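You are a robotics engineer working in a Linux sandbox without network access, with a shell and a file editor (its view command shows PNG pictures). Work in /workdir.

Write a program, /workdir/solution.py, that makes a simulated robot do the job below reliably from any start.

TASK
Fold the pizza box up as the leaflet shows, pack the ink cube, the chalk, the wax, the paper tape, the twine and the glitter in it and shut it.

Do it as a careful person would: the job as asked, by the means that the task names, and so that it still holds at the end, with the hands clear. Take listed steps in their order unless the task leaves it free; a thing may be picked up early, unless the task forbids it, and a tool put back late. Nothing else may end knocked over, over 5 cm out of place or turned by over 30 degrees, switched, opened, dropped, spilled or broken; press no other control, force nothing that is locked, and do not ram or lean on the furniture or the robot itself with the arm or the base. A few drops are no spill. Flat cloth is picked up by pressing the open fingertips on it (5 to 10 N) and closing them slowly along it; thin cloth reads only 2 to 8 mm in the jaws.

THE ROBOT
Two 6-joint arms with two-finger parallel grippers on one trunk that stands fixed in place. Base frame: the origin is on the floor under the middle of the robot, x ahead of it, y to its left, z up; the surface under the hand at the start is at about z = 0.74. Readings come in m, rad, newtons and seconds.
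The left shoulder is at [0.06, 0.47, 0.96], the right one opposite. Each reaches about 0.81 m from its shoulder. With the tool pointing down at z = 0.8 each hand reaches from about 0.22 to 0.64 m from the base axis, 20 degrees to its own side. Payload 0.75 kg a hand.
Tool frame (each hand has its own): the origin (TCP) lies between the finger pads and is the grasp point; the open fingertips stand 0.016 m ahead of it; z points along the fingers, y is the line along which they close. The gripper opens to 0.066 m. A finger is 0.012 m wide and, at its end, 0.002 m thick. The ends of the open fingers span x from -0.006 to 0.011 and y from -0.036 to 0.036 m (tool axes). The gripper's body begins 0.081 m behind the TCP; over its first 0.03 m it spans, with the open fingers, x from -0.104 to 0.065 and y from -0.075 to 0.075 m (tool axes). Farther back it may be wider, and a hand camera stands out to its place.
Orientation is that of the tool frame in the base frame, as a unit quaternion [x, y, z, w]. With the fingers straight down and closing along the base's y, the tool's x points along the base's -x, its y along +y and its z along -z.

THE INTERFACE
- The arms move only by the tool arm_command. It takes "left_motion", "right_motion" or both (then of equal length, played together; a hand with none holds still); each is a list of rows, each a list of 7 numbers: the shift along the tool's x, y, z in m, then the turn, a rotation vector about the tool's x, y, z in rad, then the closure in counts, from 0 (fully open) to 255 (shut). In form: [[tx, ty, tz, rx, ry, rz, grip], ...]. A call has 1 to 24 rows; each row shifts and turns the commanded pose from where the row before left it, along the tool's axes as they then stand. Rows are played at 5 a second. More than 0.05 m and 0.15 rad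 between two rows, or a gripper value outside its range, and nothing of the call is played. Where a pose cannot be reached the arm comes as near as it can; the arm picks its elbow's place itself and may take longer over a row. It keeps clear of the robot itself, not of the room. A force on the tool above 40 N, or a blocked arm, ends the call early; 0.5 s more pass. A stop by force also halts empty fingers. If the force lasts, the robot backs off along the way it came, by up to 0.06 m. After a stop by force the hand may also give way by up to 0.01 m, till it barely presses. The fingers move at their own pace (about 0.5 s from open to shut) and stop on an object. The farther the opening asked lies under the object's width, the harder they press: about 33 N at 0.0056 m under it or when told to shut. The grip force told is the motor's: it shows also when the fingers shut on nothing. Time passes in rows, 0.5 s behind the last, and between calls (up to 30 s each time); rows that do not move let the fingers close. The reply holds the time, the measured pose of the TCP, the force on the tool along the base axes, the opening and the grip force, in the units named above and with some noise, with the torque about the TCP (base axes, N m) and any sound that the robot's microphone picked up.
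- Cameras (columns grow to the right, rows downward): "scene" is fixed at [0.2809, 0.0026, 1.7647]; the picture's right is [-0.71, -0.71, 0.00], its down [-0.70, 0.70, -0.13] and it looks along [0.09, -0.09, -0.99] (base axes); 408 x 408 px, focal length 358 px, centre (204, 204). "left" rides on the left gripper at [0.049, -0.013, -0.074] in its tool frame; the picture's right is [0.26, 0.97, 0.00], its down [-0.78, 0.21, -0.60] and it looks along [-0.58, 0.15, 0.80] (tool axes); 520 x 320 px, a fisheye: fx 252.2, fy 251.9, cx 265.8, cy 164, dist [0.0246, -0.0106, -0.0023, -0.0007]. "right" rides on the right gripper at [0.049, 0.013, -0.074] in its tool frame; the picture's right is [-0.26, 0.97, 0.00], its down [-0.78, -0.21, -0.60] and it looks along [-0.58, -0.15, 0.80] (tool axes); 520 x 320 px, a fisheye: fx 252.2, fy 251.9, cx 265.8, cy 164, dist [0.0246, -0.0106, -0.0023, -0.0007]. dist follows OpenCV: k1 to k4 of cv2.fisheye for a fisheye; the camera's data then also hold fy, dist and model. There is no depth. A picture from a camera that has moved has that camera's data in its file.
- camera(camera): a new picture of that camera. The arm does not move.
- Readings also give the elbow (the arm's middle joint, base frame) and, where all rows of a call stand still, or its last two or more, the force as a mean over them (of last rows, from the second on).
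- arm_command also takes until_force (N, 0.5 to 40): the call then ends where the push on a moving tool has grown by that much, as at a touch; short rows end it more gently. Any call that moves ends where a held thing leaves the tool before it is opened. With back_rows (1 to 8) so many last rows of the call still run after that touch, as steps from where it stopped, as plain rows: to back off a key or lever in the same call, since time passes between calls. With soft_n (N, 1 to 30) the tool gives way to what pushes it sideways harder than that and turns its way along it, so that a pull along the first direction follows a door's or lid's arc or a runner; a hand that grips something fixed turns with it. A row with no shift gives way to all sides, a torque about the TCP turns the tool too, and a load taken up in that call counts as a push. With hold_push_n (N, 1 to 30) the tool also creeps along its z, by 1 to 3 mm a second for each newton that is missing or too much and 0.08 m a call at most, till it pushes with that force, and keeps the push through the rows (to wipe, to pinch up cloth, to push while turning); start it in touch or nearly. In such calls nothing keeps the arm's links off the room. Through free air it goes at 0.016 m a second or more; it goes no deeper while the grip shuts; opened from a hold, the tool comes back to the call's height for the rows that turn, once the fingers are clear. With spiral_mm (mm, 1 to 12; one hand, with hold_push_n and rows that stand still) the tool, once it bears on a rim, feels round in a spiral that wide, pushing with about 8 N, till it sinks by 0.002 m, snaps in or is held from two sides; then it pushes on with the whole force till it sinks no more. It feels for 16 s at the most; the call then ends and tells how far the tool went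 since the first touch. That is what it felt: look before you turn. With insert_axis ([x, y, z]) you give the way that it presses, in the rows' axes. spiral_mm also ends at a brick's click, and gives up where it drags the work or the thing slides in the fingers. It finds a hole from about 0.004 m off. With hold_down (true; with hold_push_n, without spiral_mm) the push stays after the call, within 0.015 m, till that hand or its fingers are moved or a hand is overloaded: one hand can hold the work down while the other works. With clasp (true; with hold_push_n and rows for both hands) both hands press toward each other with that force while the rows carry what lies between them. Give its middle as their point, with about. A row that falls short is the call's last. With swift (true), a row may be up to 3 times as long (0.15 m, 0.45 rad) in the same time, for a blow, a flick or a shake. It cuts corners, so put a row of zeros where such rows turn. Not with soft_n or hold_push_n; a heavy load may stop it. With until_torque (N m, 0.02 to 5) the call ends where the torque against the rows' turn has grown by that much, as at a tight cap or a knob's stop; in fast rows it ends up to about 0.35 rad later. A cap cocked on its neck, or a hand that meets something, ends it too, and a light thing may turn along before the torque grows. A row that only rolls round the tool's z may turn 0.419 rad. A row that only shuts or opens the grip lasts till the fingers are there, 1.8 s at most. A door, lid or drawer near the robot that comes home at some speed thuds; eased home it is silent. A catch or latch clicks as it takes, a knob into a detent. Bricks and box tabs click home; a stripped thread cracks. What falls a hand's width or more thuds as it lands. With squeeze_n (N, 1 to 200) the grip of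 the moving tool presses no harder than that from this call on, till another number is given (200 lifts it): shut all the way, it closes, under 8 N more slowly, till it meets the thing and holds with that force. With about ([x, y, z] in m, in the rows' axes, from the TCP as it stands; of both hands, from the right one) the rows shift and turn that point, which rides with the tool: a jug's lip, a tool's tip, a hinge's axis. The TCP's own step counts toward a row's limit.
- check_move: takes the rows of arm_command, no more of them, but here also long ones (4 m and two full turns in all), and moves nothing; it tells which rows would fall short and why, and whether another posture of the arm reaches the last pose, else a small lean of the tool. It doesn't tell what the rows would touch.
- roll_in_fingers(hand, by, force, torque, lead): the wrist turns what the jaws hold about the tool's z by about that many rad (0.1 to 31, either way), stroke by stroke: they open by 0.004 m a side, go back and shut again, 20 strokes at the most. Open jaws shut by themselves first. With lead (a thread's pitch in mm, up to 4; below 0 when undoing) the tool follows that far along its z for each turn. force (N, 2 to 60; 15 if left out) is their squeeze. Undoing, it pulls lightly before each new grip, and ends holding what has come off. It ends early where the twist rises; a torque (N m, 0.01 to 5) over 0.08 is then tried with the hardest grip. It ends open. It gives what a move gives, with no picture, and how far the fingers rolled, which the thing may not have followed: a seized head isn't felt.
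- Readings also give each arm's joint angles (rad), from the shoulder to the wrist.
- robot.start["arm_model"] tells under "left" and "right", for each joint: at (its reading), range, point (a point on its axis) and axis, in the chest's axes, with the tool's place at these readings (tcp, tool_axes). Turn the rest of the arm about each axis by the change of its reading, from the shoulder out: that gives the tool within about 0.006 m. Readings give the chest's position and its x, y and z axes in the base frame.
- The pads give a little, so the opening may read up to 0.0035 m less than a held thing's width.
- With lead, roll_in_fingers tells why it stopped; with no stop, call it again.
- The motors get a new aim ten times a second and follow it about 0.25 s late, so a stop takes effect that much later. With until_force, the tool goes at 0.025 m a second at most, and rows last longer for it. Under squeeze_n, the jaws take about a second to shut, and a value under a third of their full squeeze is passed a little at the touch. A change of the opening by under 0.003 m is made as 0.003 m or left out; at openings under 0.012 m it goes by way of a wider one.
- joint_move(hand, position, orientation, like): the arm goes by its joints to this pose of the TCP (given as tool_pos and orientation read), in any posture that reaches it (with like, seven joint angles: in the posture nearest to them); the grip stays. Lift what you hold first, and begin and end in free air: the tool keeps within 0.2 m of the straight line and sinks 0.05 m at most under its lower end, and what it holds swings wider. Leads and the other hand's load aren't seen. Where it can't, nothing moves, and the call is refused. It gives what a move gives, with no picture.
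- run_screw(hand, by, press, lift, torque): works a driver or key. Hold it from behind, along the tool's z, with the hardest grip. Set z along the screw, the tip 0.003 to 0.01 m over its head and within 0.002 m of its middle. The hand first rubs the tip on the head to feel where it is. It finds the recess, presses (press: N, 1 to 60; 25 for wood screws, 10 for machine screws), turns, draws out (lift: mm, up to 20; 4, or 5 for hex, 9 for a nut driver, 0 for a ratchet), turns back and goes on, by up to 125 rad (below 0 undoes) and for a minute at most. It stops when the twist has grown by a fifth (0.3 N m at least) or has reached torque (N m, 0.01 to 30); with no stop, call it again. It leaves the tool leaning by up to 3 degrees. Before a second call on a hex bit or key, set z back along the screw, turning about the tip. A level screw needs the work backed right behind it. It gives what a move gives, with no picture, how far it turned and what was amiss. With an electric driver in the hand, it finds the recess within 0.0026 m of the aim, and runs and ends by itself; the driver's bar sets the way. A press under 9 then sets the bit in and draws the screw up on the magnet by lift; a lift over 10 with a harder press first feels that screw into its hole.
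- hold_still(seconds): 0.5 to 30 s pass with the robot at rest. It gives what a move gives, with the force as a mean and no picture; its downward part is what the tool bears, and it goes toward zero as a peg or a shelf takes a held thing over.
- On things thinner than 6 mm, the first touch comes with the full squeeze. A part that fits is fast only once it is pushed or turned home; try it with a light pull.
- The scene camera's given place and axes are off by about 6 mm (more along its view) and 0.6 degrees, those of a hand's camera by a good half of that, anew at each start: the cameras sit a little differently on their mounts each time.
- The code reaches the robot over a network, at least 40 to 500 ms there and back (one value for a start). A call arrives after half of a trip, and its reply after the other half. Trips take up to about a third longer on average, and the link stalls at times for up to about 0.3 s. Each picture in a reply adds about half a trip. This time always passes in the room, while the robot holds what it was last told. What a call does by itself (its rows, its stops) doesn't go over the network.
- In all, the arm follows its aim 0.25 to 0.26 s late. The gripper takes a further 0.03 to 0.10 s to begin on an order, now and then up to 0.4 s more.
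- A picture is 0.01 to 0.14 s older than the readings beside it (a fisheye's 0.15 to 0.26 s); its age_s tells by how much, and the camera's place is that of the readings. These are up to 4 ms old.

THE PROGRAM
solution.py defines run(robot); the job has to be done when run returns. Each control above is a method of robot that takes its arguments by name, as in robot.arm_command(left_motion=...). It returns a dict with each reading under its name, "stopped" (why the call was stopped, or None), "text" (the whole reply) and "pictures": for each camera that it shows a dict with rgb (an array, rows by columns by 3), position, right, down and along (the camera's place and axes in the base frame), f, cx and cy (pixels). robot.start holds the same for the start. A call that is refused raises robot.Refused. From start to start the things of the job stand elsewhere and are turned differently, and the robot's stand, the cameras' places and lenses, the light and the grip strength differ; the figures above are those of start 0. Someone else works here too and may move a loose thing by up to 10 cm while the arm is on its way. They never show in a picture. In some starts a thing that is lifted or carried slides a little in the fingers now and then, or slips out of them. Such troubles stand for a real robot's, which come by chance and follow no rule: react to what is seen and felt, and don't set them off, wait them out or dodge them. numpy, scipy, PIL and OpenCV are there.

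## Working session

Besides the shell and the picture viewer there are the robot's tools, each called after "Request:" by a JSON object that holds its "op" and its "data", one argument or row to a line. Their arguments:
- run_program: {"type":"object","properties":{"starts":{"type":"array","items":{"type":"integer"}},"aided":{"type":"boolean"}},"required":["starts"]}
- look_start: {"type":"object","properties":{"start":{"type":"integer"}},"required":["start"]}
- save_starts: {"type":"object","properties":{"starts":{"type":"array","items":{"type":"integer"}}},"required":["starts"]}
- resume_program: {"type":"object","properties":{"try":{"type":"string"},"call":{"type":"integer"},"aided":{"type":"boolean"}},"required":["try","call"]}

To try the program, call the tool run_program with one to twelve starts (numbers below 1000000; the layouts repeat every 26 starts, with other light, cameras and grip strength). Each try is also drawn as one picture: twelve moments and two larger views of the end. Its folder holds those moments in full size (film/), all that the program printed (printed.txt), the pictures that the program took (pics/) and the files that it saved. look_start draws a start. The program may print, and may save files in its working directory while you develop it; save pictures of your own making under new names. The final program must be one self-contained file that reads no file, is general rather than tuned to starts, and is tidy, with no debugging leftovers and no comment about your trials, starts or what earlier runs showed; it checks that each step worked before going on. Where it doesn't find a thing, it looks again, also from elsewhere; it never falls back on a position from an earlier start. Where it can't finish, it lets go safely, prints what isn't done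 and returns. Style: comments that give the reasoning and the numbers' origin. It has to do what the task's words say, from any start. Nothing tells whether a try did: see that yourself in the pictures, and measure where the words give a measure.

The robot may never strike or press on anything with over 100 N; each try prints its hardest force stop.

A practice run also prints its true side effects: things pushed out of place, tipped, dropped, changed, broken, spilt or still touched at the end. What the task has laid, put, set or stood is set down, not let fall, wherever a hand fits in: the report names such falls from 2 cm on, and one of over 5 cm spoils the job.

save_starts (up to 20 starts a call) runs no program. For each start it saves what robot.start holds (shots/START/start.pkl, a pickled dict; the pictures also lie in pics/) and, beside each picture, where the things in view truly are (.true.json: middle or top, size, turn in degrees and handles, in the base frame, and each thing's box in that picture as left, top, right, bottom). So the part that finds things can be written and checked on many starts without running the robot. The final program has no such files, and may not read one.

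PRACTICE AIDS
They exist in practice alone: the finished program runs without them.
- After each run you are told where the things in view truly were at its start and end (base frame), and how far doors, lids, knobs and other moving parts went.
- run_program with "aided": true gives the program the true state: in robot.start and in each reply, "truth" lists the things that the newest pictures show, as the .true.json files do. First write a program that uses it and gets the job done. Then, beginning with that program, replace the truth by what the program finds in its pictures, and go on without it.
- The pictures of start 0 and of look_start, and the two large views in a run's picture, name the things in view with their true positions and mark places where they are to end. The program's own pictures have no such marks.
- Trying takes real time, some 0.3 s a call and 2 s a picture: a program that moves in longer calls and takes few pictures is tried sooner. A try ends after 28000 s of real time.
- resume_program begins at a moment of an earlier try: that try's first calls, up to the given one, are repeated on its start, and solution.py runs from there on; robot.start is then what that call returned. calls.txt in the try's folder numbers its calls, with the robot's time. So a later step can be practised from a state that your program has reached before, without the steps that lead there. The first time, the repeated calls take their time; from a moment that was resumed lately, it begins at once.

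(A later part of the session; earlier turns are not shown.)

```bash
cd /workdir; cat src/45_estimate.py src/50_hands.py
```

```text
# ---------------------------------------------------------------- the estimate

class Estimate:
    """One Gaussian belief about all that is not known exactly: each arm's joint offsets, each camera's error, the
    pose of the box and its crease angles. Every picture refines all of it by the edges of the card."""

    JOINT = {"left": slice(0, 6), "right": slice(6, 12)}
    CAMERA = {"left": slice(12, 18), "right": slice(18, 24), "scene": slice(24, 30)}
    POSE = slice(30, 33)                 # x, y, yaw
    ANGLES = slice(33, 33 + len(CREASES))

    def __init__(self, arms):
        self.arms = arms
        self.mean = np.zeros(self.ANGLES.stop)
        self.mean[self.POSE] = 0.35, 0, 0
        # The spreads of joints and cameras follow the robot's description.
        joints, hand_camera = [0.015] * 3 + [0.04] * 3, [0.0035] * 3 + [0.005] * 3
        self.cov = np.diag(np.array(2 * joints + 2 * hand_camera + [0.008] * 3 + [0.011] * 3
                                    + [0.1, 0.1, 0.5] + [0.005] * len(CREASES)) ** 2)

    def box(self, mean=None):
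        mean = self.mean if mean is None else mean
        x, y, yaw = mean[self.POSE]
        return Box(np.array([x, y, TABLE_Z + CARD / 2]), turn(UP * yaw), dict(zip(CREASES, np.degrees(mean[self.ANGLES]))))

    def index(self, crease):
        return self.ANGLES.start + CREASES.index(crease)

    def expect(self, crease, degrees, spread):
        """Forget a crease's angle and believe this one."""
        i = self.index(crease)
        self.mean[i] = np.radians(degrees)
        self.cov[i, :] = self.cov[:, i] = 0
        self.cov[i, i] = np.radians(spread) ** 2

    def spread(self, crease):
        return np.degrees(np.sqrt(self.cov[self.index(crease), self.index(crease)]))

    def loosen(self, shift, yaw, move=(0, 0, 0)):
        """The box has made this move, give or take so much (m, degrees)."""
        self.mean[self.POSE] += [*move[:2], np.radians(move[2])]
        self.cov[self.POSE, self.POSE] += np.diag([shift, shift, np.radians(yaw)]) ** 2

    def drift(self, arm):
        """The joints' offsets change a little with the posture."""
        part = self.JOINT[arm.name]
        self.cov[part, part] += np.eye(6) * 0.001 ** 2

    def view(self, camera, picture, mean=None, q=None):
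        """The camera as it truly lay; for a hand's camera q are the joint readings (else found from the picture)."""
        mean = self.mean if mean is None else mean
        error = mean[self.CAMERA[camera]]
        if camera == "scene":
            return View(picture).moved(error)
        arm = self.arms[camera]
        q = self.joints_at(camera, picture) if q is None else q
        position, axes = mount(arm.side)
        p, R, _, _ = arm.chain.links(q + mean[self.JOINT[camera]], position + error[:3])
        return View(picture, p, R @ turn(error[3:]) @ axes)

    def joints_at(self, camera, picture):
        arm, given = self.arms[camera], View(picture)
        position, axes = mount(arm.side)
        tool = Rotation.from_matrix(given.axes @ axes.T).as_matrix()
        return arm.chain.solve(given.position + tool @ (TIP - position), tool)[0]

    def believe(self, mean, cov):
        self.mean, self.cov = mean, cov
        for name, arm in self.arms.items():
            arm.offset = mean[self.JOINT[name]].copy()

    def see_fingers(self, camera, picture, colours):
        """Refine a hand camera's place on its mount by where it shows the wide open fingers."""
        part, mean = self.CAMERA[camera], self.mean.copy()
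        position, axes = mount(self.arms[camera].side)

        def view(error):
            return View(picture, position + error[:3], turn(error[3:]) @ axes)

        def residual(error):
            return ((view(error).project(FINGER_POINTS) - target) * normal).sum(1)[found]

        for reach in (24, 14, 8, 5, 3):
            target, normal, found = finger_edges(colours, view(mean[part]), reach)
            for _ in range(3):
                r = residual(mean[part])
                J = np.zeros((len(r), len(mean)))
                J[:, part] = np.transpose([residual(mean[part] + 1e-5 * e) - r for e in np.eye(6)]) / 1e-5
                mean, cov = gauss_newton(self.mean, self.cov, mean, r, J, max(0.6, reach / 5))
        if (np.abs(r) < 1).sum() > 0.6 * len(found):
            self.believe(mean, cov)

    def fit(self, camera, picture, colours, reach, names=NAMES):
        """The belief that best fits the edges of these panels in a picture, searched for within so many pixels at
        first: mean, covariance, the view, and the share of the expected edge points that were found."""
        size = len(self.mean)
        q = None if camera == "scene" else self.joints_at(camera, picture)
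        # Six more unknowns hold for this picture alone: play in the joints moves the camera a little.
        play = np.repeat([0.0005, 0.002], 3) * (0.2 if camera == "scene" else 1.0)
        prior, prior_cov = np.r_[self.mean, np.zeros(6)], np.diag(np.r_[np.zeros(size), play ** 2])
        prior_cov[:size, :size] = self.cov
        mean, cov, nudges = prior, prior_cov, np.eye(size + 6) * 1e-5
        of_view = np.r_[self.CAMERA[camera], self.JOINT.get(camera, slice(0, 0)), size:size + 6]

        def view(m):
            return self.view(camera, picture, m, q).moved(m[size:])

        def residual(seen_from, places):
            return ((seen_from.project(places) - target) * normal).sum(1)

        for reach in np.round(np.geomspace(reach, 2.5, int(np.log(reach) * 2.2))):
            edges = expected_edges(view(mean), self.box(mean), colours, names)
            shift, found = card_edges(colours, edges, reach)
            if found.sum() < 12:
                return self.mean, self.cov, view(prior), 0.0
            points, panels, uv, normal = (part[found] for part in edges)
            target = uv + shift[found, None] * normal
            seen_from, places = view(mean), self.box(mean).place(points, panels)
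            r, J = residual(seen_from, places), np.zeros((len(points), size + 6))
            for i in of_view:
                J[:, i] = (residual(view(mean + nudges[i]), places) - r) / 1e-5
            for i in range(self.POSE.start, size):
                J[:, i] = (residual(seen_from, self.box(mean + nudges[i]).place(points, panels)) - r) / 1e-5
            for _ in range(3):
                mean, cov = gauss_newton(prior, prior_cov, mean, r, J, max(0.6, reach / 5))
                r = residual(view(mean), self.box(mean).place(points, panels))
        return mean[:size], cov[:size, :size], view(mean), (np.abs(r) < 1.5).sum() / len(found)


def gauss_newton(prior, prior_cov, mean, residual, J, noise):
    """One step toward the best fit. Far residuals count little; neighbours on an edge count as a third each."""
    weight = 1 / (1 + (residual / noise) ** 2) / noise ** 2 / 3
    information = np.linalg.inv(prior_cov)
    cov = np.linalg.inv(information + J.T @ (J * weight[:, None]))
    return mean - cov @ (J.T @ (weight * residual) + information @ (mean - prior)), (cov + cov.T) / 2


def search_angle(view, box, colours, crease, angles):
    """For each of these angles of a crease: edge points of its panels found where expected, less a third of the rest."""
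    scores = []
    for angle in angles:
        _, found = card_edges(colours, expected_edges(view, box.bent({crease: angle}), colours, carried_by(crease)), 3)
        scores.append(found.sum() - (~found).sum() / 3)
    return np.array(scores)


# ---------------------------------------------------------------- moving

def line(start, end, step=0.03):
    """Aims on the straight way from one aim to another, the last included."""
    rotation = turn_of(end.R @ start.R.T)
    count = int(max(np.linalg.norm(end.p - start.p) / step, np.linalg.norm(rotation) / 0.12)) + 1
    return [Aim(start.p + (end.p - start.p) * s, turn(rotation * s) @ start.R,
                start.width + (end.width - start.width) * s, end.push) for s in np.arange(1, count + 1) / count]


def swing(arm, start, end):
    """Aims on the way that turns each joint evenly from one aim to another."""
    (a, b), _ = arm.chain.solve(np.array([start.p, end.p]), np.array([start.R, end.R]))
    count = int(np.abs(b - a).max() / 0.11) + 1
    places, axes, _, _ = arm.chain.links(np.linspace(a, b, count + 1)[1:])
    return [Aim(p, R, end.width) for p, R in zip(places, axes)]


def raised(aim, height):
    return Aim(aim.p + UP * height, aim.R, aim.width)


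def backed(aim, distance):
    return Aim(aim.p - aim.R[:, 2] * distance, aim.R, aim.width)


def through(aims, step=0.03):
    """Aims on the straight ways from each of these aims to the next."""
    return [aim for start, end in zip(aims, aims[1:]) for aim in line(start, end, step)]


class Hands:
    """Both arms and the robot that moves them."""

    def __init__(self, robot):
        self.robot = robot
        self.arms = {name: Arm(name, robot.start) for name in ("left", "right")}
        self.left, self.right = self.arms["left"], self.arms["right"]
        self.heard = ""

    def other(self, arm):
        return self.right if arm is self.left else self.left

    def take(self, reply):
        for arm in self.arms.values():
            arm.read(reply)
        self.heard += reply.get("heard") or ""
        return reply

    def jump(self, arm, aim):
        """Go to an aim in free air by the robot's own planner. This also sets the command to a known pose."""
        arm.restart(arm.solve([aim])[0][0] - arm.offset)
        at, axes, _, _ = arm.chain.links(arm.command, np.zeros(3))
        self.take(self.robot.joint_move(hand=arm.name, position=at.tolist(),
                                        orientation=Rotation.from_matrix(axes).as_quat().tolist(),
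                                        like=np.insert(arm.command, 2, 0.0).tolist()))
        arm.in_step = True

    def follow(self, paths, rest=0, **options):
        """Play a list of aims for one or both arms together, one a row, then `rest` rows that stand still."""
        commands = {arm: arm.commands(aims) for arm, aims in paths.items()}
        rows = {arm: [] for arm in paths}
        for i in range(max(map(len, commands.values())) + rest):
            due = {arm: c[min(i, len(c) - 1)] for arm, c in commands.items()}
            sizes = [np.linalg.norm(arm.step(q), axis=1) / [0.045, 0.135] for arm, (q, _) in due.items()]
            for left in range(int(np.max(sizes)) + 1, 0, -1):
                for arm, (q, width) in due.items():
                    rows[arm].append(arm.row(arm.command + (q - arm.command) / left, width))
        for i in range(0, max(map(len, rows.values())), 24):
            motions = {arm.name + "_motion": r[i:i + 24] for arm, r in rows.items()}
            reply = self.take(self.robot.arm_command(**motions, **options))
            if reply["stopped"] or "out of reach" in reply["text"]:
                # The robot has dropped its command and starts anew from about where the hands are.
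                for arm in paths:
                    arm.restart(arm.q)
                why = reply["stopped"] or "out of reach"
                raise (Slipped if "left the tool" in why else Failed)(f"the move was stopped: {why}")
        return reply

    def move(self, arm, *aims, step=0.03, **options):
        """Go straight from aim to aim."""
        return self.follow({arm: through([arm.goal, *aims], step)}, **options)

    def wait(self, seconds):
        self.take(self.robot.hold_still(seconds=seconds))

    def picture(self, camera):
        return self.robot.camera(camera=camera)["pictures"][camera]
```

```bash
cd /workdir; cat src/60_strokes.py
```

```text
# ---------------------------------------------------------------- strokes

TIP_HALF = 5.2 * MM                  # half the width of a fingertip's edge


def astride(crease, lean, sideways, flip):
    """Tool axes with one finger beyond the other as seen from the crease. The tips lean toward the crease by `lean`
    and along it by `sideways` degrees; `flip` (1 or -1) picks the side on which the camera rides."""
    y = flip * crease.out
    upright = np.array([np.cross(y, -crease.up), y, -crease.up]).T
    return about(crease.axis, -lean) @ about(crease.out, sideways) @ upright


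def one_finger(crease, R, width, tip, outer=1, push=None):
    """The aim that puts the lowest part of the outer (1) or inner (-1) fingertip's pad at a point."""
    finger = R[:, 1] * np.sign(R[:, 1] @ crease.out) * outer * width / 2
    corner = -R[:, 0] * TIP_HALF * np.clip(R[:, 0] @ crease.up / 0.1, -1, 1)
    return Aim(tip - finger - corner, R, width, push)


def holds(box, arm, spots):
    """Ways (price, aims) to press a panel down with the shut fingertips, at one of the spots (price, panel, x, y)."""
    options = []
    away = bearing(box.at(*spots[0][2:], 0) - arm.chain.shoulder)
    for lean, swerve, roll in product((15, 28, 42), (-35, 0, 35), (0, 90, -90, 180)):
        R = attitude(away + swerve, lean, away + swerve + roll)
        lowest = (finger_points(0.0) @ R.T)[:, 2].min()
        for price, panel, x, y in spots:
            aim = Aim(box.at(x, y, 3) - UP * lowest, R, 0.0)
            options.append((price + abs(lean - 22) / 400 + abs(swerve) / 1000 + abs(roll) / 2000, [backed(aim, 0.06), aim]))
    return options


def on_flank(point, heading, lean, roll, inward):
    """Aims that lay the flank of the shut fingers on the top of a wall. Fingertips would dig into the card."""
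    R = attitude(heading, lean, heading + roll)
    flank = finger_points(0.0, 0.015, 2)[1::2] @ R.T
    aim = Aim(point - flank[np.argmin(flank @ (UP + 0.3 * inward))], R, 0.0)
    return [raised(aim, 0.02), aim]


def sweep(box, name, start, end):
    """Points of the card that stand off the table while a crease goes from one angle to another."""
    return np.vstack([box.standing()] + [box.bent({name: a}).standing(carried_by(name)) for a in np.linspace(start, end, 5)])


class Stroke:
    """A way for one hand to bend the crease `name` to the angle `end`, touching only the panels `touches`.
    outline(box) gives a few aims that span the room it needs, the first of them in free air."""

    def __init__(self, arm, name, end, station=0, sideways=0, flip=1, price=0.0):
        """`station` is the hand's place along the crease (mm); for `sideways` and `flip` see astride."""
        self.arm, self.name, self.end, self.touches = arm, name, end, carried_by(name)
        self.station, self.sideways, self.flip, self.price = station, sideways, flip, price

    @classmethod
    def options(cls, arms, name, end, stations):
        return [cls(arm, name, end, station, sideways, flip, abs(sideways) / 150 + abs(station - stations[0]) / 300)
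                for arm, station, sideways, flip in product(arms, stations, (0, -15, 15, -30, 30), (1, -1))]

    def helps(self, box, other):
        """For each job of the other hand: its options, the card that is in its way, the working hand's aims meanwhile."""
        spots = [spot for spot in self.hold_spots() if depth_in(spot[1], spot[2:]) >= 12]
        return [(holds(box, other, spots), sweep(box, self.name, box.angles[self.name], self.end), self.outline(box))]


class FlapStroke(Stroke):
    """Raises a flap that lies on the table and bends it over, with the pad of one open finger. No fingertip gets under
    card that lies flat: the pad first lifts the cut edge by friction till the crease keeps a little of the bend."""

    LEAN = 6            # degrees; with 25 the edge slips off the pad
    LIFT = 22           # degrees; some 8 of them stay

    @property
    def length(self):
        """From the crease to the cut edge, in mm."""
        return WALL if self.name.startswith("side") else 31

    def hand(self, crease, degrees, tip, push):
        """The idle finger stays over the card; as the flap rises it can come in and make room for the other hand."""
        width = np.interp(degrees, [40, 80], [OPEN, 0.024])
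        return one_finger(crease, astride(crease, self.LEAN, self.sideways, self.flip), width, tip, push=push)

    def on_edge(self, box, degrees, force=0.0, off=0.0):
        """The fingertip against the cut edge, or `off` metres clear of it, pushing toward the crease."""
        crease = Crease(box, self.name)
        way = crease.way(degrees)
        return self.hand(crease, degrees, crease.face(self.station, self.length, degrees) + off * way, -force * way)

    def behind(self, box, degrees, force=0.0, off=0.0):
        """The finger behind the flap. Its edge slides up the pad as it rises; past upright the tip pushes its face."""
        crease = Crease(box, self.name)
        edge = crease.face(self.station, self.length, degrees)
        depth = min((8 + abs(self.sideways) / 15 * (degrees > 55)) * MM, edge[2] - TABLE_Z)
        inward = crease.way(max(degrees, 90) + 90)
        tip = edge - depth * crease.way(max(degrees, 90 - self.LEAN)) - off * inward
        return self.hand(crease, degrees, tip, force * inward)

    def tip(self, crease, now):
        return now.p - one_finger(crease, now.R, now.width, np.zeros(3)).p

    def bent(self, box, now):
        """The flap's angle by where the fingertip behind it has got to."""
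        crease = Crease(box, self.name)
        return crease.angle(self.tip(crease, now))

    def lifted(self, box, now):
        """While lifting: the flap's angle by the fingertip's height, and how far (m) that has run on toward the crease."""
        crease = Crease(box, self.name)
        tip = self.tip(crease, now) - crease.origin
        angle = np.arcsin(np.clip((tip @ crease.up + 0.0005) / (self.length * MM), -1, 1))
        return np.degrees(angle), self.length * MM * np.cos(angle) - tip @ crease.out

    def hold_spots(self):
        """Off the line of the push the box would turn, and far from the crease it would tip."""
        parent, point, axis, _ = PANELS[self.name]
        along, inward = np.abs(axis), np.array([axis[1], -axis[0]])
        return [(abs(aside) / 80 + (deep - 70) / 200, parent, *(point + (self.station + aside) * along + deep * inward))
                for aside in (0, -20, 20) for deep in (75, 95, 115)]

    def outline(self, box):
        start = self.behind(box, box.angles[self.name], off=0.004)
        return [raised(start, 0.04), start] + [self.behind(box, a) for a in np.linspace(45, self.end, 4)]


class EarStroke(Stroke):
    """Pinches an ear and turns it about its crease. A mere push would tip the limp side over instead, till the ear's
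    corner digs into the floor."""

    RADIUS, HEIGHT = 35, 23              # mm of the fingertips from the ear's crease and from the side's

    def __init__(self, arm, name, end, upright, flip):
        """The side is kept at `upright` degrees meanwhile: the more it leans out, the farther the hand reaches."""
        super().__init__(arm, name, end, flip=flip, price=(86 - upright) / 40)
        self.upright, self.side, self.sign = upright, PANELS[name][0], 1 if name[-1] == "+" else -1
        self.touches = [name, self.side]

    @classmethod
    def options(cls, arms, name, end):
        return [cls(arm, name, end, upright, flip) for arm, upright, flip in product(arms, (86, 78, 70), (1, -1))]

    def aim(self, box, degrees, width=0.0, upright=None):
        crease = Crease(box.bent({self.side: upright or self.upright}), self.name)
        y, z = self.flip * crease.way(degrees + 90), -self.sign * crease.along
        tip = crease.origin + (self.RADIUS * crease.way(degrees) - (HALF_Y + self.HEIGHT) * z) * MM
        return Aim(tip, np.array([np.cross(y, z), y, z]).T, width)

    def hold_spots(self):
        return [(abs(x) / 300 + y / 500, "floor", x, -self.sign * y) for x in (0, -25, 25) for y in (5, 35)]

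    def outline(self, box):
        start = self.aim(box, box.angles[self.name], OPEN)
        return [raised(start, 0.04), start._replace(width=0.04)] + [self.aim(box, a) for a in np.linspace(30, self.end, 5)]


class FrontStroke(FlapStroke):
    """Raises the front wall by the inner wall's edge. Of the three creases in a row the one that is bent furthest
    first gives for good. That has to be the wall top's, so the finger keeps low and pushes the edge inward."""

    LIFT, length = 25, 83
    # The front wall's angle, the bend above it, how far the tip is below the edge (mm), and the push (N).
    BREAK = np.array([(2, 2, 4, 7), (8, 14, 4, 8), (12, 28, 4, 9), (12, 55, 7, 6)])
    # Then the finger takes a deeper hold and follows the wall's own arc. With a bend over 90 only the top would give.
    RAISE = np.array([(2, 35, 20, 3), (16, 58, 20, 4), (45, 60, 20, 4), (85, 60, 20, 4)])

    def against(self, box, wall, bend, depth, force=0.0, off=0.0):
        crease = Crease(box, "front")
        edge = Crease(box.bent({"front": wall}), "top").face(self.station, 44, bend)
        depth = min((depth + abs(self.sideways) / 15) * MM, edge[2] - TABLE_Z)
        inward = crease.way(max(wall + bend, 90) + 90)
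        tip = edge - depth * crease.way(max(wall + bend, 90 - self.LEAN)) - off * inward
        width = np.interp(wall + bend, [40, 100], [OPEN, 0.036])
        return one_finger(crease, astride(crease, self.LEAN, self.sideways, self.flip), width, tip, push=force * inward)

    def outline(self, box):
        start = self.against(box, *self.BREAK[0], off=0.005)
        return [raised(start, 0.04), start] + [self.against(box, *node) for node in self.RAISE[1:]]


class RollStroke(Stroke):
    """Rolls the wall top and the inner wall over. One fingertip bends them while the other comes down outside the
    front wall, so that in the end the doubled wall stands between the pads. The other hand then presses its ridge."""

    # Angles of front wall, wall top and inner wall; the fingertip's distance from the inner wall's crease and the
    # outer pad's gap to the wall (mm); the push (N) across the inner wall.
    PATH = np.array([(86, 52, 10, 25, 12, 3),        # upright first, or the inner wall would drag the ears in
                     (88, 55, 30, 26, 10, 4),
                     (89, 48, 65, 26, 7, 5),         # the inner wall breaks over the ears and sweeps them back
                     (89, 52, 88, 26, 5, 2)])
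    SHUT = (90, 60, 120, 26, 0)

    @classmethod
    def options(cls, arms):
        strokes = [cls(arm, "front", 90, station * arm.side, sideways * arm.side, flip, abs(sideways - 15) / 100 + (55 - station) / 200)
                   for arm, station, sideways, flip in product(arms, (45, 55), (5, 15, 25), (1, -1))]
        for stroke in strokes:
            stroke.touches += ["front ear+", "front ear-"]
        return strokes

    def aim(self, box, wall, top, bend, radius, gap, force=0.0, off=0.0):
        crease, inner = Crease(box, "front"), Crease(box.bent({"front": wall, "top": top}), "inner")
        outward, total = inner.way(bend - 90), wall + top + bend
        # Leaning, the outer finger reaches lower than the inner one.
        R = astride(crease, np.interp(total, [100, 150, 200, 245], [5, 25, 25, 0]), self.sideways, self.flip)
        tip = inner.face(self.station, radius, bend) + (off + np.interp(total, [150, 200], [0.002, 0])) * outward
        # The outer pad meets the wall at its upper corner or with its tip.
        corner, jaws, normal = crease.face(self.station, WALL, wall) - tip, self.flip * R[:, 1], crease.way(wall - 90)
        width = max(corner @ jaws, corner @ normal / (jaws @ normal)) + gap * MM
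        width = np.clip(width * np.interp(total, [115, 145], [0, 1]), 0, OPEN)
        return one_finger(crease, R, width, tip, outer=-1, push=-force * outward)

    def start(self, box):
        return *(box.angles[name] for name in carried_by("front")), 25, 12, 0

    def hold_spots(self):
        return [(abs(y - self.station) / 300 + x / 300, "floor", x, y) for x in (10, 35) for y in range(-60, 61, 30)]

    def helps(self, box, other):
        presses = [(y / 500 + (60 - lean) / 100 + abs(across - 50) / 300,
                    on_flank(box.at(-63, y * other.side, 45.5), box.yaw - (90 - across) * other.side, lean, roll, box.axes[:, 0]))
                   for y, lean, across, roll in product((20, 35, 50), (50, 55, 60), (35, 50, 65), (90, -90))]
        return super().helps(box, other) + [(presses, box.standing(carried_by("back")), [self.aim(box, *self.SHUT)])]

    def outline(self, box):
        start = self.aim(box, *self.start(box), off=0.016)
        return [raised(start, 0.04), start] + [self.aim(box, *node) for node in (*self.PATH[[0, 2]], self.SHUT)]


class BackStroke(Stroke):
    """Raises the back wall, with the lid in line with it, by pinching a wing. The wing turns between the pads."""

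    HEIGHT, OVERLAP = 22, 9                        # mm: the pivot off the lid, and the tips beyond it

    @classmethod
    def options(cls, arms, end):
        return [cls(arm, "back", end, 160, lean, flip, lean / 200) for arm, lean, flip in product(arms, (0, 15, 30), (1, -1))]

    def aim(self, box, degrees, width=0.0):
        bent, wing = box.bent({"back": degrees}), "wing" + self.arm.mark
        crease = Crease(bent, wing)
        pivot = crease.origin + (self.station * crease.along + self.HEIGHT * crease.way(bent.angles[wing])) * MM
        R = astride(Crease(box.bent({"back": 0}), wing), 0, 0, self.flip)
        R = about(Crease(box, "back").axis, np.interp(degrees, [0, 90], [self.sideways, 44])) @ R
        return Aim(pivot + R[:, 2] * self.OVERLAP * MM, R, width)

    def hold_spots(self):
        return [(abs(x - 10) / 300 + y / 300, "floor", x, -self.arm.side * y) for x in (-20, 0, 20) for y in (25, 45)]

    def outline(self, box):
        start = self.aim(box, box.angles["back"], 0.03)
        return [raised(start._replace(width=OPEN), 0.04), start] + [self.aim(box, a) for a in np.linspace(30, self.end, 4)]


class LidStroke(Stroke):
    """Pushes the lid shut from behind with the far finger, while the near one tucks the flap in. The other hand holds
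    the box down by a side wall at first, and stands behind the back wall during the tuck."""

    LENGTH, DEPTH = 129, 25                        # mm: the lid, and the far fingertip below its edge
    BENT = 108                                     # degrees; from 100 on the flap's edge clears the inner wall
    RADIUS = 66 * np.tan(np.radians(BENT - 90)) - 2          # mm of the near fingertip below the flap's crease
    LOWERED, TUCKED = 66, 79                       # the lid's angles; at 75 the flap's edge is level with the wall top

    def aim(self, box, wall, bend, force=0.0, off=0.0):
        """The far fingertip on the lid. The hand leans more and more, which keeps the near one above the flap."""
        crease, total = Crease(box, "back"), wall + bend
        edge = Crease(box.bent({"back": wall}), "lid").face(self.station, self.LENGTH, bend)
        inward = crease.way(max(total, 90) + 90)
        tip = edge - self.DEPTH * MM * crease.way(max(total, 84)) - off * inward
        R = astride(crease, np.interp(total, [110, 145], [6, 22]), self.sideways, self.flip)
        return one_finger(crease, R, OPEN, tip, push=force * inward)

    def jig(self, box, bend, short=0.0, along=0.0, down=1.0):
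        """The far fingertip on the lid and the near pad flat on the bent flap, or `short` mm before it. Once the pad
        touches the flap's root it sets the flap's angle, however hard it pushes along the lid (N)."""
        crease, bent = Crease(box, "back"), box.bent({"back": 90, "lid": bend})
        forward = crease.way(90 + bend)
        near = Crease(bent, "flap").face(self.station, self.RADIUS, self.BENT) + short * MM * forward
        R = astride(crease, 180 - bend - self.BENT, self.sideways, self.flip)
        return one_finger(crease, R, OPEN, near, outer=-1, push=down * crease.way(180 + bend) - along * forward)

    def helps(self, box, other):
        inward, behind = -other.side * box.axes[:, 1], box.axes[:, 0]
        downs = [((60 - lean) / 100 + abs(swerve) / 300,
                  on_flank(box.at(-25, other.side * 85, 40.5), bearing(inward) + swerve, lean, roll, inward))
                 for lean, swerve, roll in product((50, 55, 60), (-30, -15, 0, 15, 30), (90, -90))]
        stops = []
        for lean, back in product((15, 30, 45), (0, 90, 180, 270)):
            R = attitude(bearing(inward), lean, box.yaw + back)
            nearest = (finger_points(0.0, 0.018, 2) @ R.T @ behind).min()
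            stop = Aim(box.at(70.5, self.station, 26) - nearest * behind, R, 0.0)
            clear = stop._replace(p=stop.p + 0.012 * behind)
            stops.append((lean / 300, [raised(clear, 0.04), clear, stop]))
        upright, outline = box.bent({"back": 90}), self.outline(box)
        return [(downs, np.vstack([upright.bent({"lid": a}).standing(self.touches) for a in (0, 15, 30, 45)]), outline[:5]),
                (stops, np.zeros((0, 3)), outline[5:])]

    def outline(self, box):
        start = self.aim(box, box.angles["back"], box.angles["lid"], off=0.015)
        return ([raised(start, 0.05), start] + [self.aim(box, 90, a) for a in (0, 22, 45, self.LOWERED)]
                + [self.jig(box, self.LOWERED, 38), self.jig(box, self.TUCKED)])


def side_grips(box, arm):
    """Ways (price, aim) to pinch the side wall that is nearer to an arm."""
    crease, angle = Crease(box, "side" + arm.mark), box.angles["side" + arm.mark]
    return [(abs(station) / 300 + abs(sideways) / 150,
             Aim(crease.origin + (station * crease.along + 24 * crease.way(angle)) * MM, astride(crease, 90 - angle, sideways, flip), 0.03))
            for station, sideways, flip in product((0, -30, 30), (0, -15, 15, -30, 30), (1, -1))]
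```

```bash
cd /workdir; cat src/70_job.py
```

```text
# ---------------------------------------------------------------- looking and getting about

class Workshop:
    """What the robot knows of the table, how it finds that out, and how the hands get about."""

    def __init__(self, robot):
        self.hands = Hands(robot)
        self.arms = list(self.hands.arms.values())
        self.estimate = Estimate(self.hands.arms)
        self.boards, self.leaflet, self.things = [], None, {}
        self.holder = None               # the arm that presses the box down

    @property
    def box(self):
        return self.estimate.box()

    def clutter(self, but=None):
        """All that stands beside the box and in it."""
        boards = [line_of(corners[i], corners[i - 1], 0.005) for corners in self.boards for i in range(4)]
        things = [seen.foot + share * top_rim(thing)[0] @ about(UP, seen.yaw).T + UP * thing.height * MM
                  for thing, seen in self.things.items() if thing is not but for share in (1, 0.5)]
        leaflet = []
        if self.leaflet:                 # it leans back by a quarter of its height or more, and is 0.3 m high
            foot = line_of(*self.leaflet, 0.012)
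            leaflet = [foot + h * (UP + 0.25 * toward(bearing(foot[-1] - foot[0]) - 90)) for h in np.arange(0, 0.3, 0.012)]
        return [Obstacle(np.vstack(parts), *room) for parts, room in
                ((boards, (0.005, -0.002)), (things, (0.008, 0.0)), (leaflet, (0.016, 0.005))) if parts]

    def obstacles(self, box, without=()):
        return self.clutter() + [Obstacle(box.standing([name for name in NAMES if name not in without]), 0.008)]

    def home(self, arm):
        """Over its own shoulder's side of the table, where it hides nothing from the scene camera."""
        return Aim(np.array([0.28, arm.side * 0.5, 0.95]), attitude(0, 0, 0), OPEN)

    def travel(self, arm, end):
        """Bring a hand through free air to an aim, clear of the box and of the other arm."""
        other, start = self.hands.other(arm), arm.goal
        obstacles = self.obstacles(self.box) + [arm_obstacle(other, [other.goal])]

        def route(height, by_home):
            stops = [raised(a, max(0, TABLE_Z + height - a.p[2])) for a in (start, end)]
            stops[1:1] = [self.home(arm)] * by_home
            middle = [aim for a, b in zip(stops, stops[1:]) for aim in swing(arm, a, b._replace(width=end.width))]
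            return line(start, stops[0]) + middle + line(stops[-1], end)

        options = [(height + 0.3 * by_home, (height, by_home)) for height in (0, 0.08, 0.14, 0.22) for by_home in (0, 1)]
        found = cheapest(options, lambda choice, limit: crowding(arm, route(*choice)[1::2], obstacles, limit))
        if not found:
            raise Failed(f"no free way for the {arm.name} hand")
        self.hands.follow({arm: route(*found[0][1])}, rest=1)
        if not arm.in_step:
            self.hands.jump(arm, end)
        self.estimate.drift(arm)

    def park(self, arm):
        if np.linalg.norm(arm.goal.p - self.home(arm).p) > 0.05:
            self.travel(arm, self.home(arm))

    def turn_to(self, arm, target, distance=0.1, roll=0):
        """Bring a hand's camera to where it shows the target beyond the open fingertips."""
        away, options = bearing(target - arm.chain.shoulder), []
        for lean, swerve, turned, more in product((10, 25, 40), (0, -30, 30), range(-180, 180, 45), (0, 0.04, 0.08)):
            R = attitude(away + swerve, lean, away + swerve + turned)
            aim = Aim(target - R @ [-0.25, 0, 1] * (distance + more), R, OPEN)
            options.append((abs(wrap(swerve + turned - roll)) / 200 + lean / 300 + abs(swerve) / 300 + 5 * more, [aim]))
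        self.park(self.hands.other(arm))
        _, aims = roomiest(arm, options, self.clutter() + [Obstacle(self.box.standing(), 0.03, 0.012)])
        if aims is None:
            raise Failed(f"the {arm.name} hand finds no place to look from")
        self.travel(arm, aims[0])

    def shoot(self, arm):
        """A picture from a hand that stands still, and its colours."""
        picture = self.hands.picture(arm.name)
        colours = Colours(picture)
        if arm.opening > OPEN - 0.001:
            self.estimate.see_fingers(arm.name, picture, colours)
        return picture, colours

    def look(self, arm, crease=None, angles=(), reach=30):
        """Refine the belief by a hand's picture; a crease's angle is first sought among some angles. Tells whether
        the box was made out."""
        estimate, (picture, colours) = self.estimate, self.shoot(arm)
        rest = [name for name in NAMES if crease is None or name not in carried_by(crease)]
        mean, cov, view, share = estimate.fit(arm.name, picture, colours, reach, rest)
        if crease is not None:
            scores = search_angle(view, estimate.box(mean), colours, crease, angles)
            if scores.max() < 6:
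                return False
            estimate.expect(crease, angles[scores.argmax()], 4)
            mean, cov, view, share = estimate.fit(arm.name, picture, colours, reach)
        if share > 0.5:
            estimate.believe(mean, cov)
        return share > 0.5

    def measure(self, arm, crease, angles):
        """Find a crease's angle among some angles: from where the hand is, else from other places."""
        middle = self.box.bent({crease: np.mean(angles)}).on(crease, RINGS[crease].mean(0))
        for roll in (None, 0, 70, -70):
            if roll is not None:
                self.let_go()
                self.turn_to(arm, middle, 0.08, roll)
            if self.look(arm, crease, angles):
                return self.box.angles[crease]
        raise Failed(f"cannot make out the {crease}")

    def watch(self, turns_tried=range(-24, 25, 4)):
        """Find the box in a picture from the scene camera. Tells whether it is no longer where it was believed."""
        estimate, picture = self.estimate, self.hands.picture("scene")
        colours = Colours(picture)
        move, score, still = find_box(estimate.view("scene", picture), colours, self.box, turns_tried)
        moved = score > still + 0.1 and score > 0.3
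        if moved:
            estimate.loosen(0.02, 6, move)
            estimate.believe(*estimate.fit("scene", picture, colours, 5)[:2])
        return moved

    def survey(self):
        """With both hands out of the way, find all that is on the table."""
        for arm in self.arms:
            self.park(arm)
        self.watch(range(-60, 61, 3))
        estimate, picture = self.estimate, self.hands.picture("scene")
        colours = Colours(picture)
        mean, cov, view, share = estimate.fit("scene", picture, colours, 5)
        if share < 0.5:
            raise Failed("the box is not to be seen")
        estimate.believe(mean, cov)
        self.boards = find_boards(view, colours)
        self.leaflet = find_leaflet(view, colours, box_outlines(self.box) + self.boards) or self.leaflet
        for thing in THINGS:
            if not self.packed(thing):
                places = [(corners.mean(0), 0.14) for corners in self.boards]
                seen = max((find_thing(view, colours, thing, *place) for place in places), key=lambda s: s.score, default=None)
                if seen is None or seen.score < 0.3:
                    seen = find_thing(view, colours, thing, np.array([0.42, 0, TABLE_Z]), 0.5)
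                self.things[thing] = seen

    def packed(self, thing):
        """Whether a thing was last seen on the box's floor, clear of where the flap (x) and the wings (y) will go."""
        if thing not in self.things:
            return False
        seen = self.things[thing]
        rim = self.box.local(seen.foot + top_rim(thing)[0] @ about(UP, seen.yaw).T)
        return -52 < rim[:, 0].min() and rim[:, 0].max() < 64 and np.abs(rim[:, 1]).max() < 78

    def calibrate(self):
        """Learn each arm's errors from views of the flat blank, nearer and nearer and with the wrist turned."""
        for arm in self.arms:
            for x, distance, roll in ((30, 0.2, 0), (60, 0.14, 80), (-20, 0.11, -80), (20, 0.09, 0)):
                self.turn_to(arm, self.box.at(x, 50 * arm.side, 0), distance, roll)
                self.look(arm, reach=45)

    # -- holding the box down

    HOLD = 15.0                          # N; with less the push on an edge slides the box

    def hold(self, arm, aims):
        """Press the box down with the shut fingertips; the aims were made for the box as it is believed now."""
        box = self.box
        self.travel(arm, aims[0])
        self.look(arm)
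        aim = box.carry(aims, self.box)[-1]
        near = line(arm.goal, raised(aim, 0.006))
        self.holder = arm
        self.hands.follow({arm: near + line(near[-1], aim, 0.003) + [aim._replace(push=-UP * self.HOLD * s) for s in (0.3, 0.6, 1)]})
        arm.way[:] = 0                   # from here on the joints' friction helps to hold the box, whichever way

    def push(self, arm, aims, **options):
        """Play aims that push on the box, while the hand that holds it down pushes back along the table."""
        pushes = [np.zeros(3) if aim.push is None else aim.push for aim in aims]
        back = [Aim(None, None, 0.0, -UP * self.HOLD - 0.8 * push * [1, 1, 0]) for push in pushes]
        return self.hands.follow({arm: aims, self.holder: back}, **options)

    def let_go(self):
        arm, self.holder = self.holder, None
        if arm:
            lifted = raised(arm.goal, 0.008)
            self.hands.follow({arm: [raised(arm.goal, 0.003), lifted] + line(lifted, backed(arm.goal, 0.06))})

    def withdraw(self):
        """After a mishap: ease all pushes, let go of any card and lift both hands straight out."""
        self.holder = None
        for arm in self.arms:
            with suppress(Failed, self.hands.robot.Refused):
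                here = arm.now._replace(width=min(OPEN, arm.opening + 0.012) if arm.opening > 0.001 else 0.0)
                if here.p[2] < TABLE_Z + 0.12:
                    self.hands.follow({arm: [here]}, rest=3, squeeze_n=200)
                    self.hands.move(arm, raised(backed(here, 0.02), 0.045), step=0.01)
        self.estimate.loosen(0.01, 5)


# ---------------------------------------------------------------- planning

Plan = namedtuple("Plan", "total stroke helps box")
# The slides that are weighed: along x and y, and the turn in degrees.
SLIDES = np.array(list(product(np.arange(-8, 9) * 0.015, np.arange(-7, 8) * 0.015, range(-40, 41, 8))))


def slid(points, box, moves):
    """Points that ride with the box, after each of these moves."""
    return (points - box.origin) @ turns(UP, np.radians(-moves[:, 2])) + (box.origin + moves * [1, 1, 0])[:, None]


def strain(arm, options, box, moves):
    """For each move of the box, the rough cost of an arm's best option (price, aims): by its reach and the base plate."""
    best = np.full(len(moves), np.inf)
    for price, aims in options:
        wrists = slid(np.array([aim.p + aim.R @ arm.chain.wrist_in_tool for aim in aims]), box, moves)
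        room = arm.chain.span - np.linalg.norm(wrists - arm.chain.shoulder, axis=-1).max(1)
        points = np.vstack([hand_points(aim) for aim in aims])
        low = points[points[:, 2] < PLATE_Z + 0.01]
        gap = slid(low[cv2.convexHull(np.float32(low[:, :2]), returnPoints=False)[:, 0]], box, moves)[..., 0].min(1) - PLATE_X
        best = np.minimum(best, price + tight(room / 0.03) + tight(gap / 0.02))
    return best


class Planner(Workshop):
    """Picks the stroke for each step, and slides the box to where both hands have room for it."""

    def plan(self, box, strokes):
        """The stroke, with the other hand's part in it, that leaves the most room with the box in this pose."""
        best, still = Plan(NO_ROOM, None, None, box), self.obstacles(box, strokes[0].touches)
        good = [pair for arm in self.arms for pair in cheapest([(s.price, s) for s in strokes if s.arm is arm],
                                                               lambda s, limit: crowding(arm, s.outline(box), still, limit), 3)]
        for total, stroke in sorted(good, key=lambda pair: pair[0]):
            other, helps = self.hands.other(stroke.arm), []
            for options, card, working in stroke.helps(box, other) if total < best.total else []:
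                obstacles = [arm_obstacle(stroke.arm, working), Obstacle(card, 0.008)] + still[:-1]
                more, aims = roomiest(other, options, obstacles, best.total - total)
                total, helps = total + more, helps + [aims]
            if total < best.total:
                best = Plan(total, stroke, helps, box)
        return best

    def gaps(self, box, moves):
        """For each move, the room (m) between the box's footprint and all beside it, the table's near edge included."""
        points = np.vstack(box_outlines(box))
        corners = np.float32(points[points[:, 2] < TABLE_Z + 0.03, :2])
        hull = cv2.approxPolyDP(cv2.convexHull(corners), 0.001, True)[:, 0]
        normals = np.array([unit([b[1] - a[1], a[0] - b[0]]) for a, b in zip(hull, np.roll(hull, -1, 0))])
        others = np.vstack([obstacle.points for obstacle in self.clutter()] + [PLATE_EDGE * [1, 1, 0] + [0.02, 0, TABLE_Z]])
        others = others[(others[:, 2] < TABLE_Z + 0.03) & (np.abs(box.local(others)[:, :2]) > [69, 86]).any(1)][::2]
        seen_from_box = (others - box.origin - (moves * [1, 1, 0])[:, None]) @ turns(UP, np.radians(moves[:, 2])) + box.origin
        return (np.float32(seen_from_box[..., :2] @ normals.T) - (normals * hull).sum(1)).max(-1).min(-1)

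    def grip_for(self, box, move):
        """The cost, the arm and the aim for pinching a side wall and sliding the box by a move."""
        best = (NO_ROOM, None, None)
        for arm in self.arms:
            if box.angles["side" + arm.mark] > 65:
                options = [(price, [raised(aim, 0.05), aim, *box.carry([aim, raised(aim, 0.05)], box.slid(move))])
                           for price, aim in side_grips(box, arm)]
                total, aims = roomiest(arm, options, self.clutter(), best[0])
                best = (total, arm, aims[1]) if aims else best
        return best

    def better_place(self, strokes, now):
        """The slide after which a step costs least, if that is under what it costs now."""
        box, rough = self.box, np.inf
        gaps, least = self.gaps(box, SLIDES), min(0.003, self.gaps(box, np.zeros((1, 3)))[0] - 0.002)
        moves, gaps = SLIDES[gaps > least], gaps[gaps > least]
        for arm in {stroke.arm for stroke in strokes}:
            own, other = [s for s in strokes if s.arm is arm], self.hands.other(arm)
            helps = min(own, key=lambda s: s.price).helps(box, other)
            rough = np.minimum(rough, strain(arm, [(s.price, s.outline(box)) for s in own], box, moves)
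                               + sum(strain(other, options[::max(1, len(options) // 40) | 1], box, moves) for options, _, _ in helps))
        # Square and midway between the arms, the box is more likely to suit the steps after this one, too.
        rough += (0.5 * tight((gaps - least) / (0.016 - least)) + np.abs(box.origin[1] + moves[:, 1]) + np.abs(box.yaw + moves[:, 2]) / 150
                  + 0.3 * np.linalg.norm(moves[:, :2], axis=1))
        best, tried = (now, None), []
        for move in moves[np.argsort(rough)[:300]]:
            if len(tried) >= (3 if best[0] < 1.5 else 8):
                break
            new = all((np.abs(move - old) > [0.02, 0.02, 10]).any() for old in tried)
            if new and self.gaps(box, np.outer(np.linspace(0, 1, 8), move)).min() > least:
                tried.append(move)
                effort = 0.3 + 0.3 * self.grip_for(box, move)[0]
                total = self.plan(box.slid(move), strokes).total + effort if effort < 1.2 else np.inf
                best = (total, move) if total < best[0] else best
        return best[1]

    def slide(self, move):
        """Take the box by a side wall and slide it over the table."""
        hands, planned = self.hands, self.box
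        _, arm, grip = self.grip_for(planned, move)
        self.park(hands.other(arm))
        self.arrive(arm, raised(grip._replace(width=OPEN), 0.05))
        box, end = self.box, planned.slid(move)
        grip, = planned.carry([grip], box)
        move = np.array([*(end.origin - box.origin)[:2], end.yaw - box.yaw])
        hands.move(arm, grip, step=0.015)
        hands.follow({arm: [grip._replace(width=0.0)]}, rest=4, squeeze_n=15)
        if arm.opening < 0.0005:
            raise Failed("the fingers missed the side wall")
        inside = [thing for thing in self.things if self.packed(thing)]
        steps = np.linspace(0, 1, 6 + int(max(np.linalg.norm(move[:2]) / 0.01, abs(move[2]) / 3)))
        hands.follow({arm: [box.carry([grip._replace(width=0.0)], box.slid(move * s))[0] for s in steps]})
        self.estimate.loosen(0.005, 3, move)
        for thing in inside:
            seen = self.things[thing]
            self.things[thing] = seen._replace(foot=slid(seen.foot[None], box, move[None])[0, 0], yaw=seen.yaw + move[2])
        hands.follow({arm: [arm.goal._replace(width=0.03)]}, rest=2, squeeze_n=200)
        hands.move(arm, raised(arm.goal._replace(width=OPEN), 0.05), rest=1)
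        self.look(arm)

    def arrive(self, arm, aim):
        """Go to where a hand starts work on the box, and make sure that the box is still there."""
        self.travel(arm, aim)
        if self.watch():
            raise Failed("the box has been moved")
        if not self.look(arm):
            raise Failed(f"the {arm.name} hand does not make out the box")

    def arrange(self, strokes):
        """The plan for a step, with the box slid to a better place if the room is scant here."""
        plan = self.plan(self.box, strokes)
        for _ in range(2):
            move = self.better_place(strokes, plan.total) if plan.total > 1.4 else None
            if move is None:
                break
            self.slide(move)
            plan = self.plan(self.box, strokes)
            if plan.total < 2:
                break
        if plan.stroke is None:
            raise Failed("the hands have no room for it")
        return plan

    def get_ready(self, strokes):
        """Plan a step, hold the box down and bring the working hand over its start."""
        self.let_go()
        plan = self.arrange(strokes)
        arm = plan.stroke.arm
        self.park(arm)
        self.hold(self.hands.other(arm), plan.box.carry(plan.helps[0], self.box))
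        self.arrive(arm, plan.stroke.outline(self.box)[0])
        return plan
```

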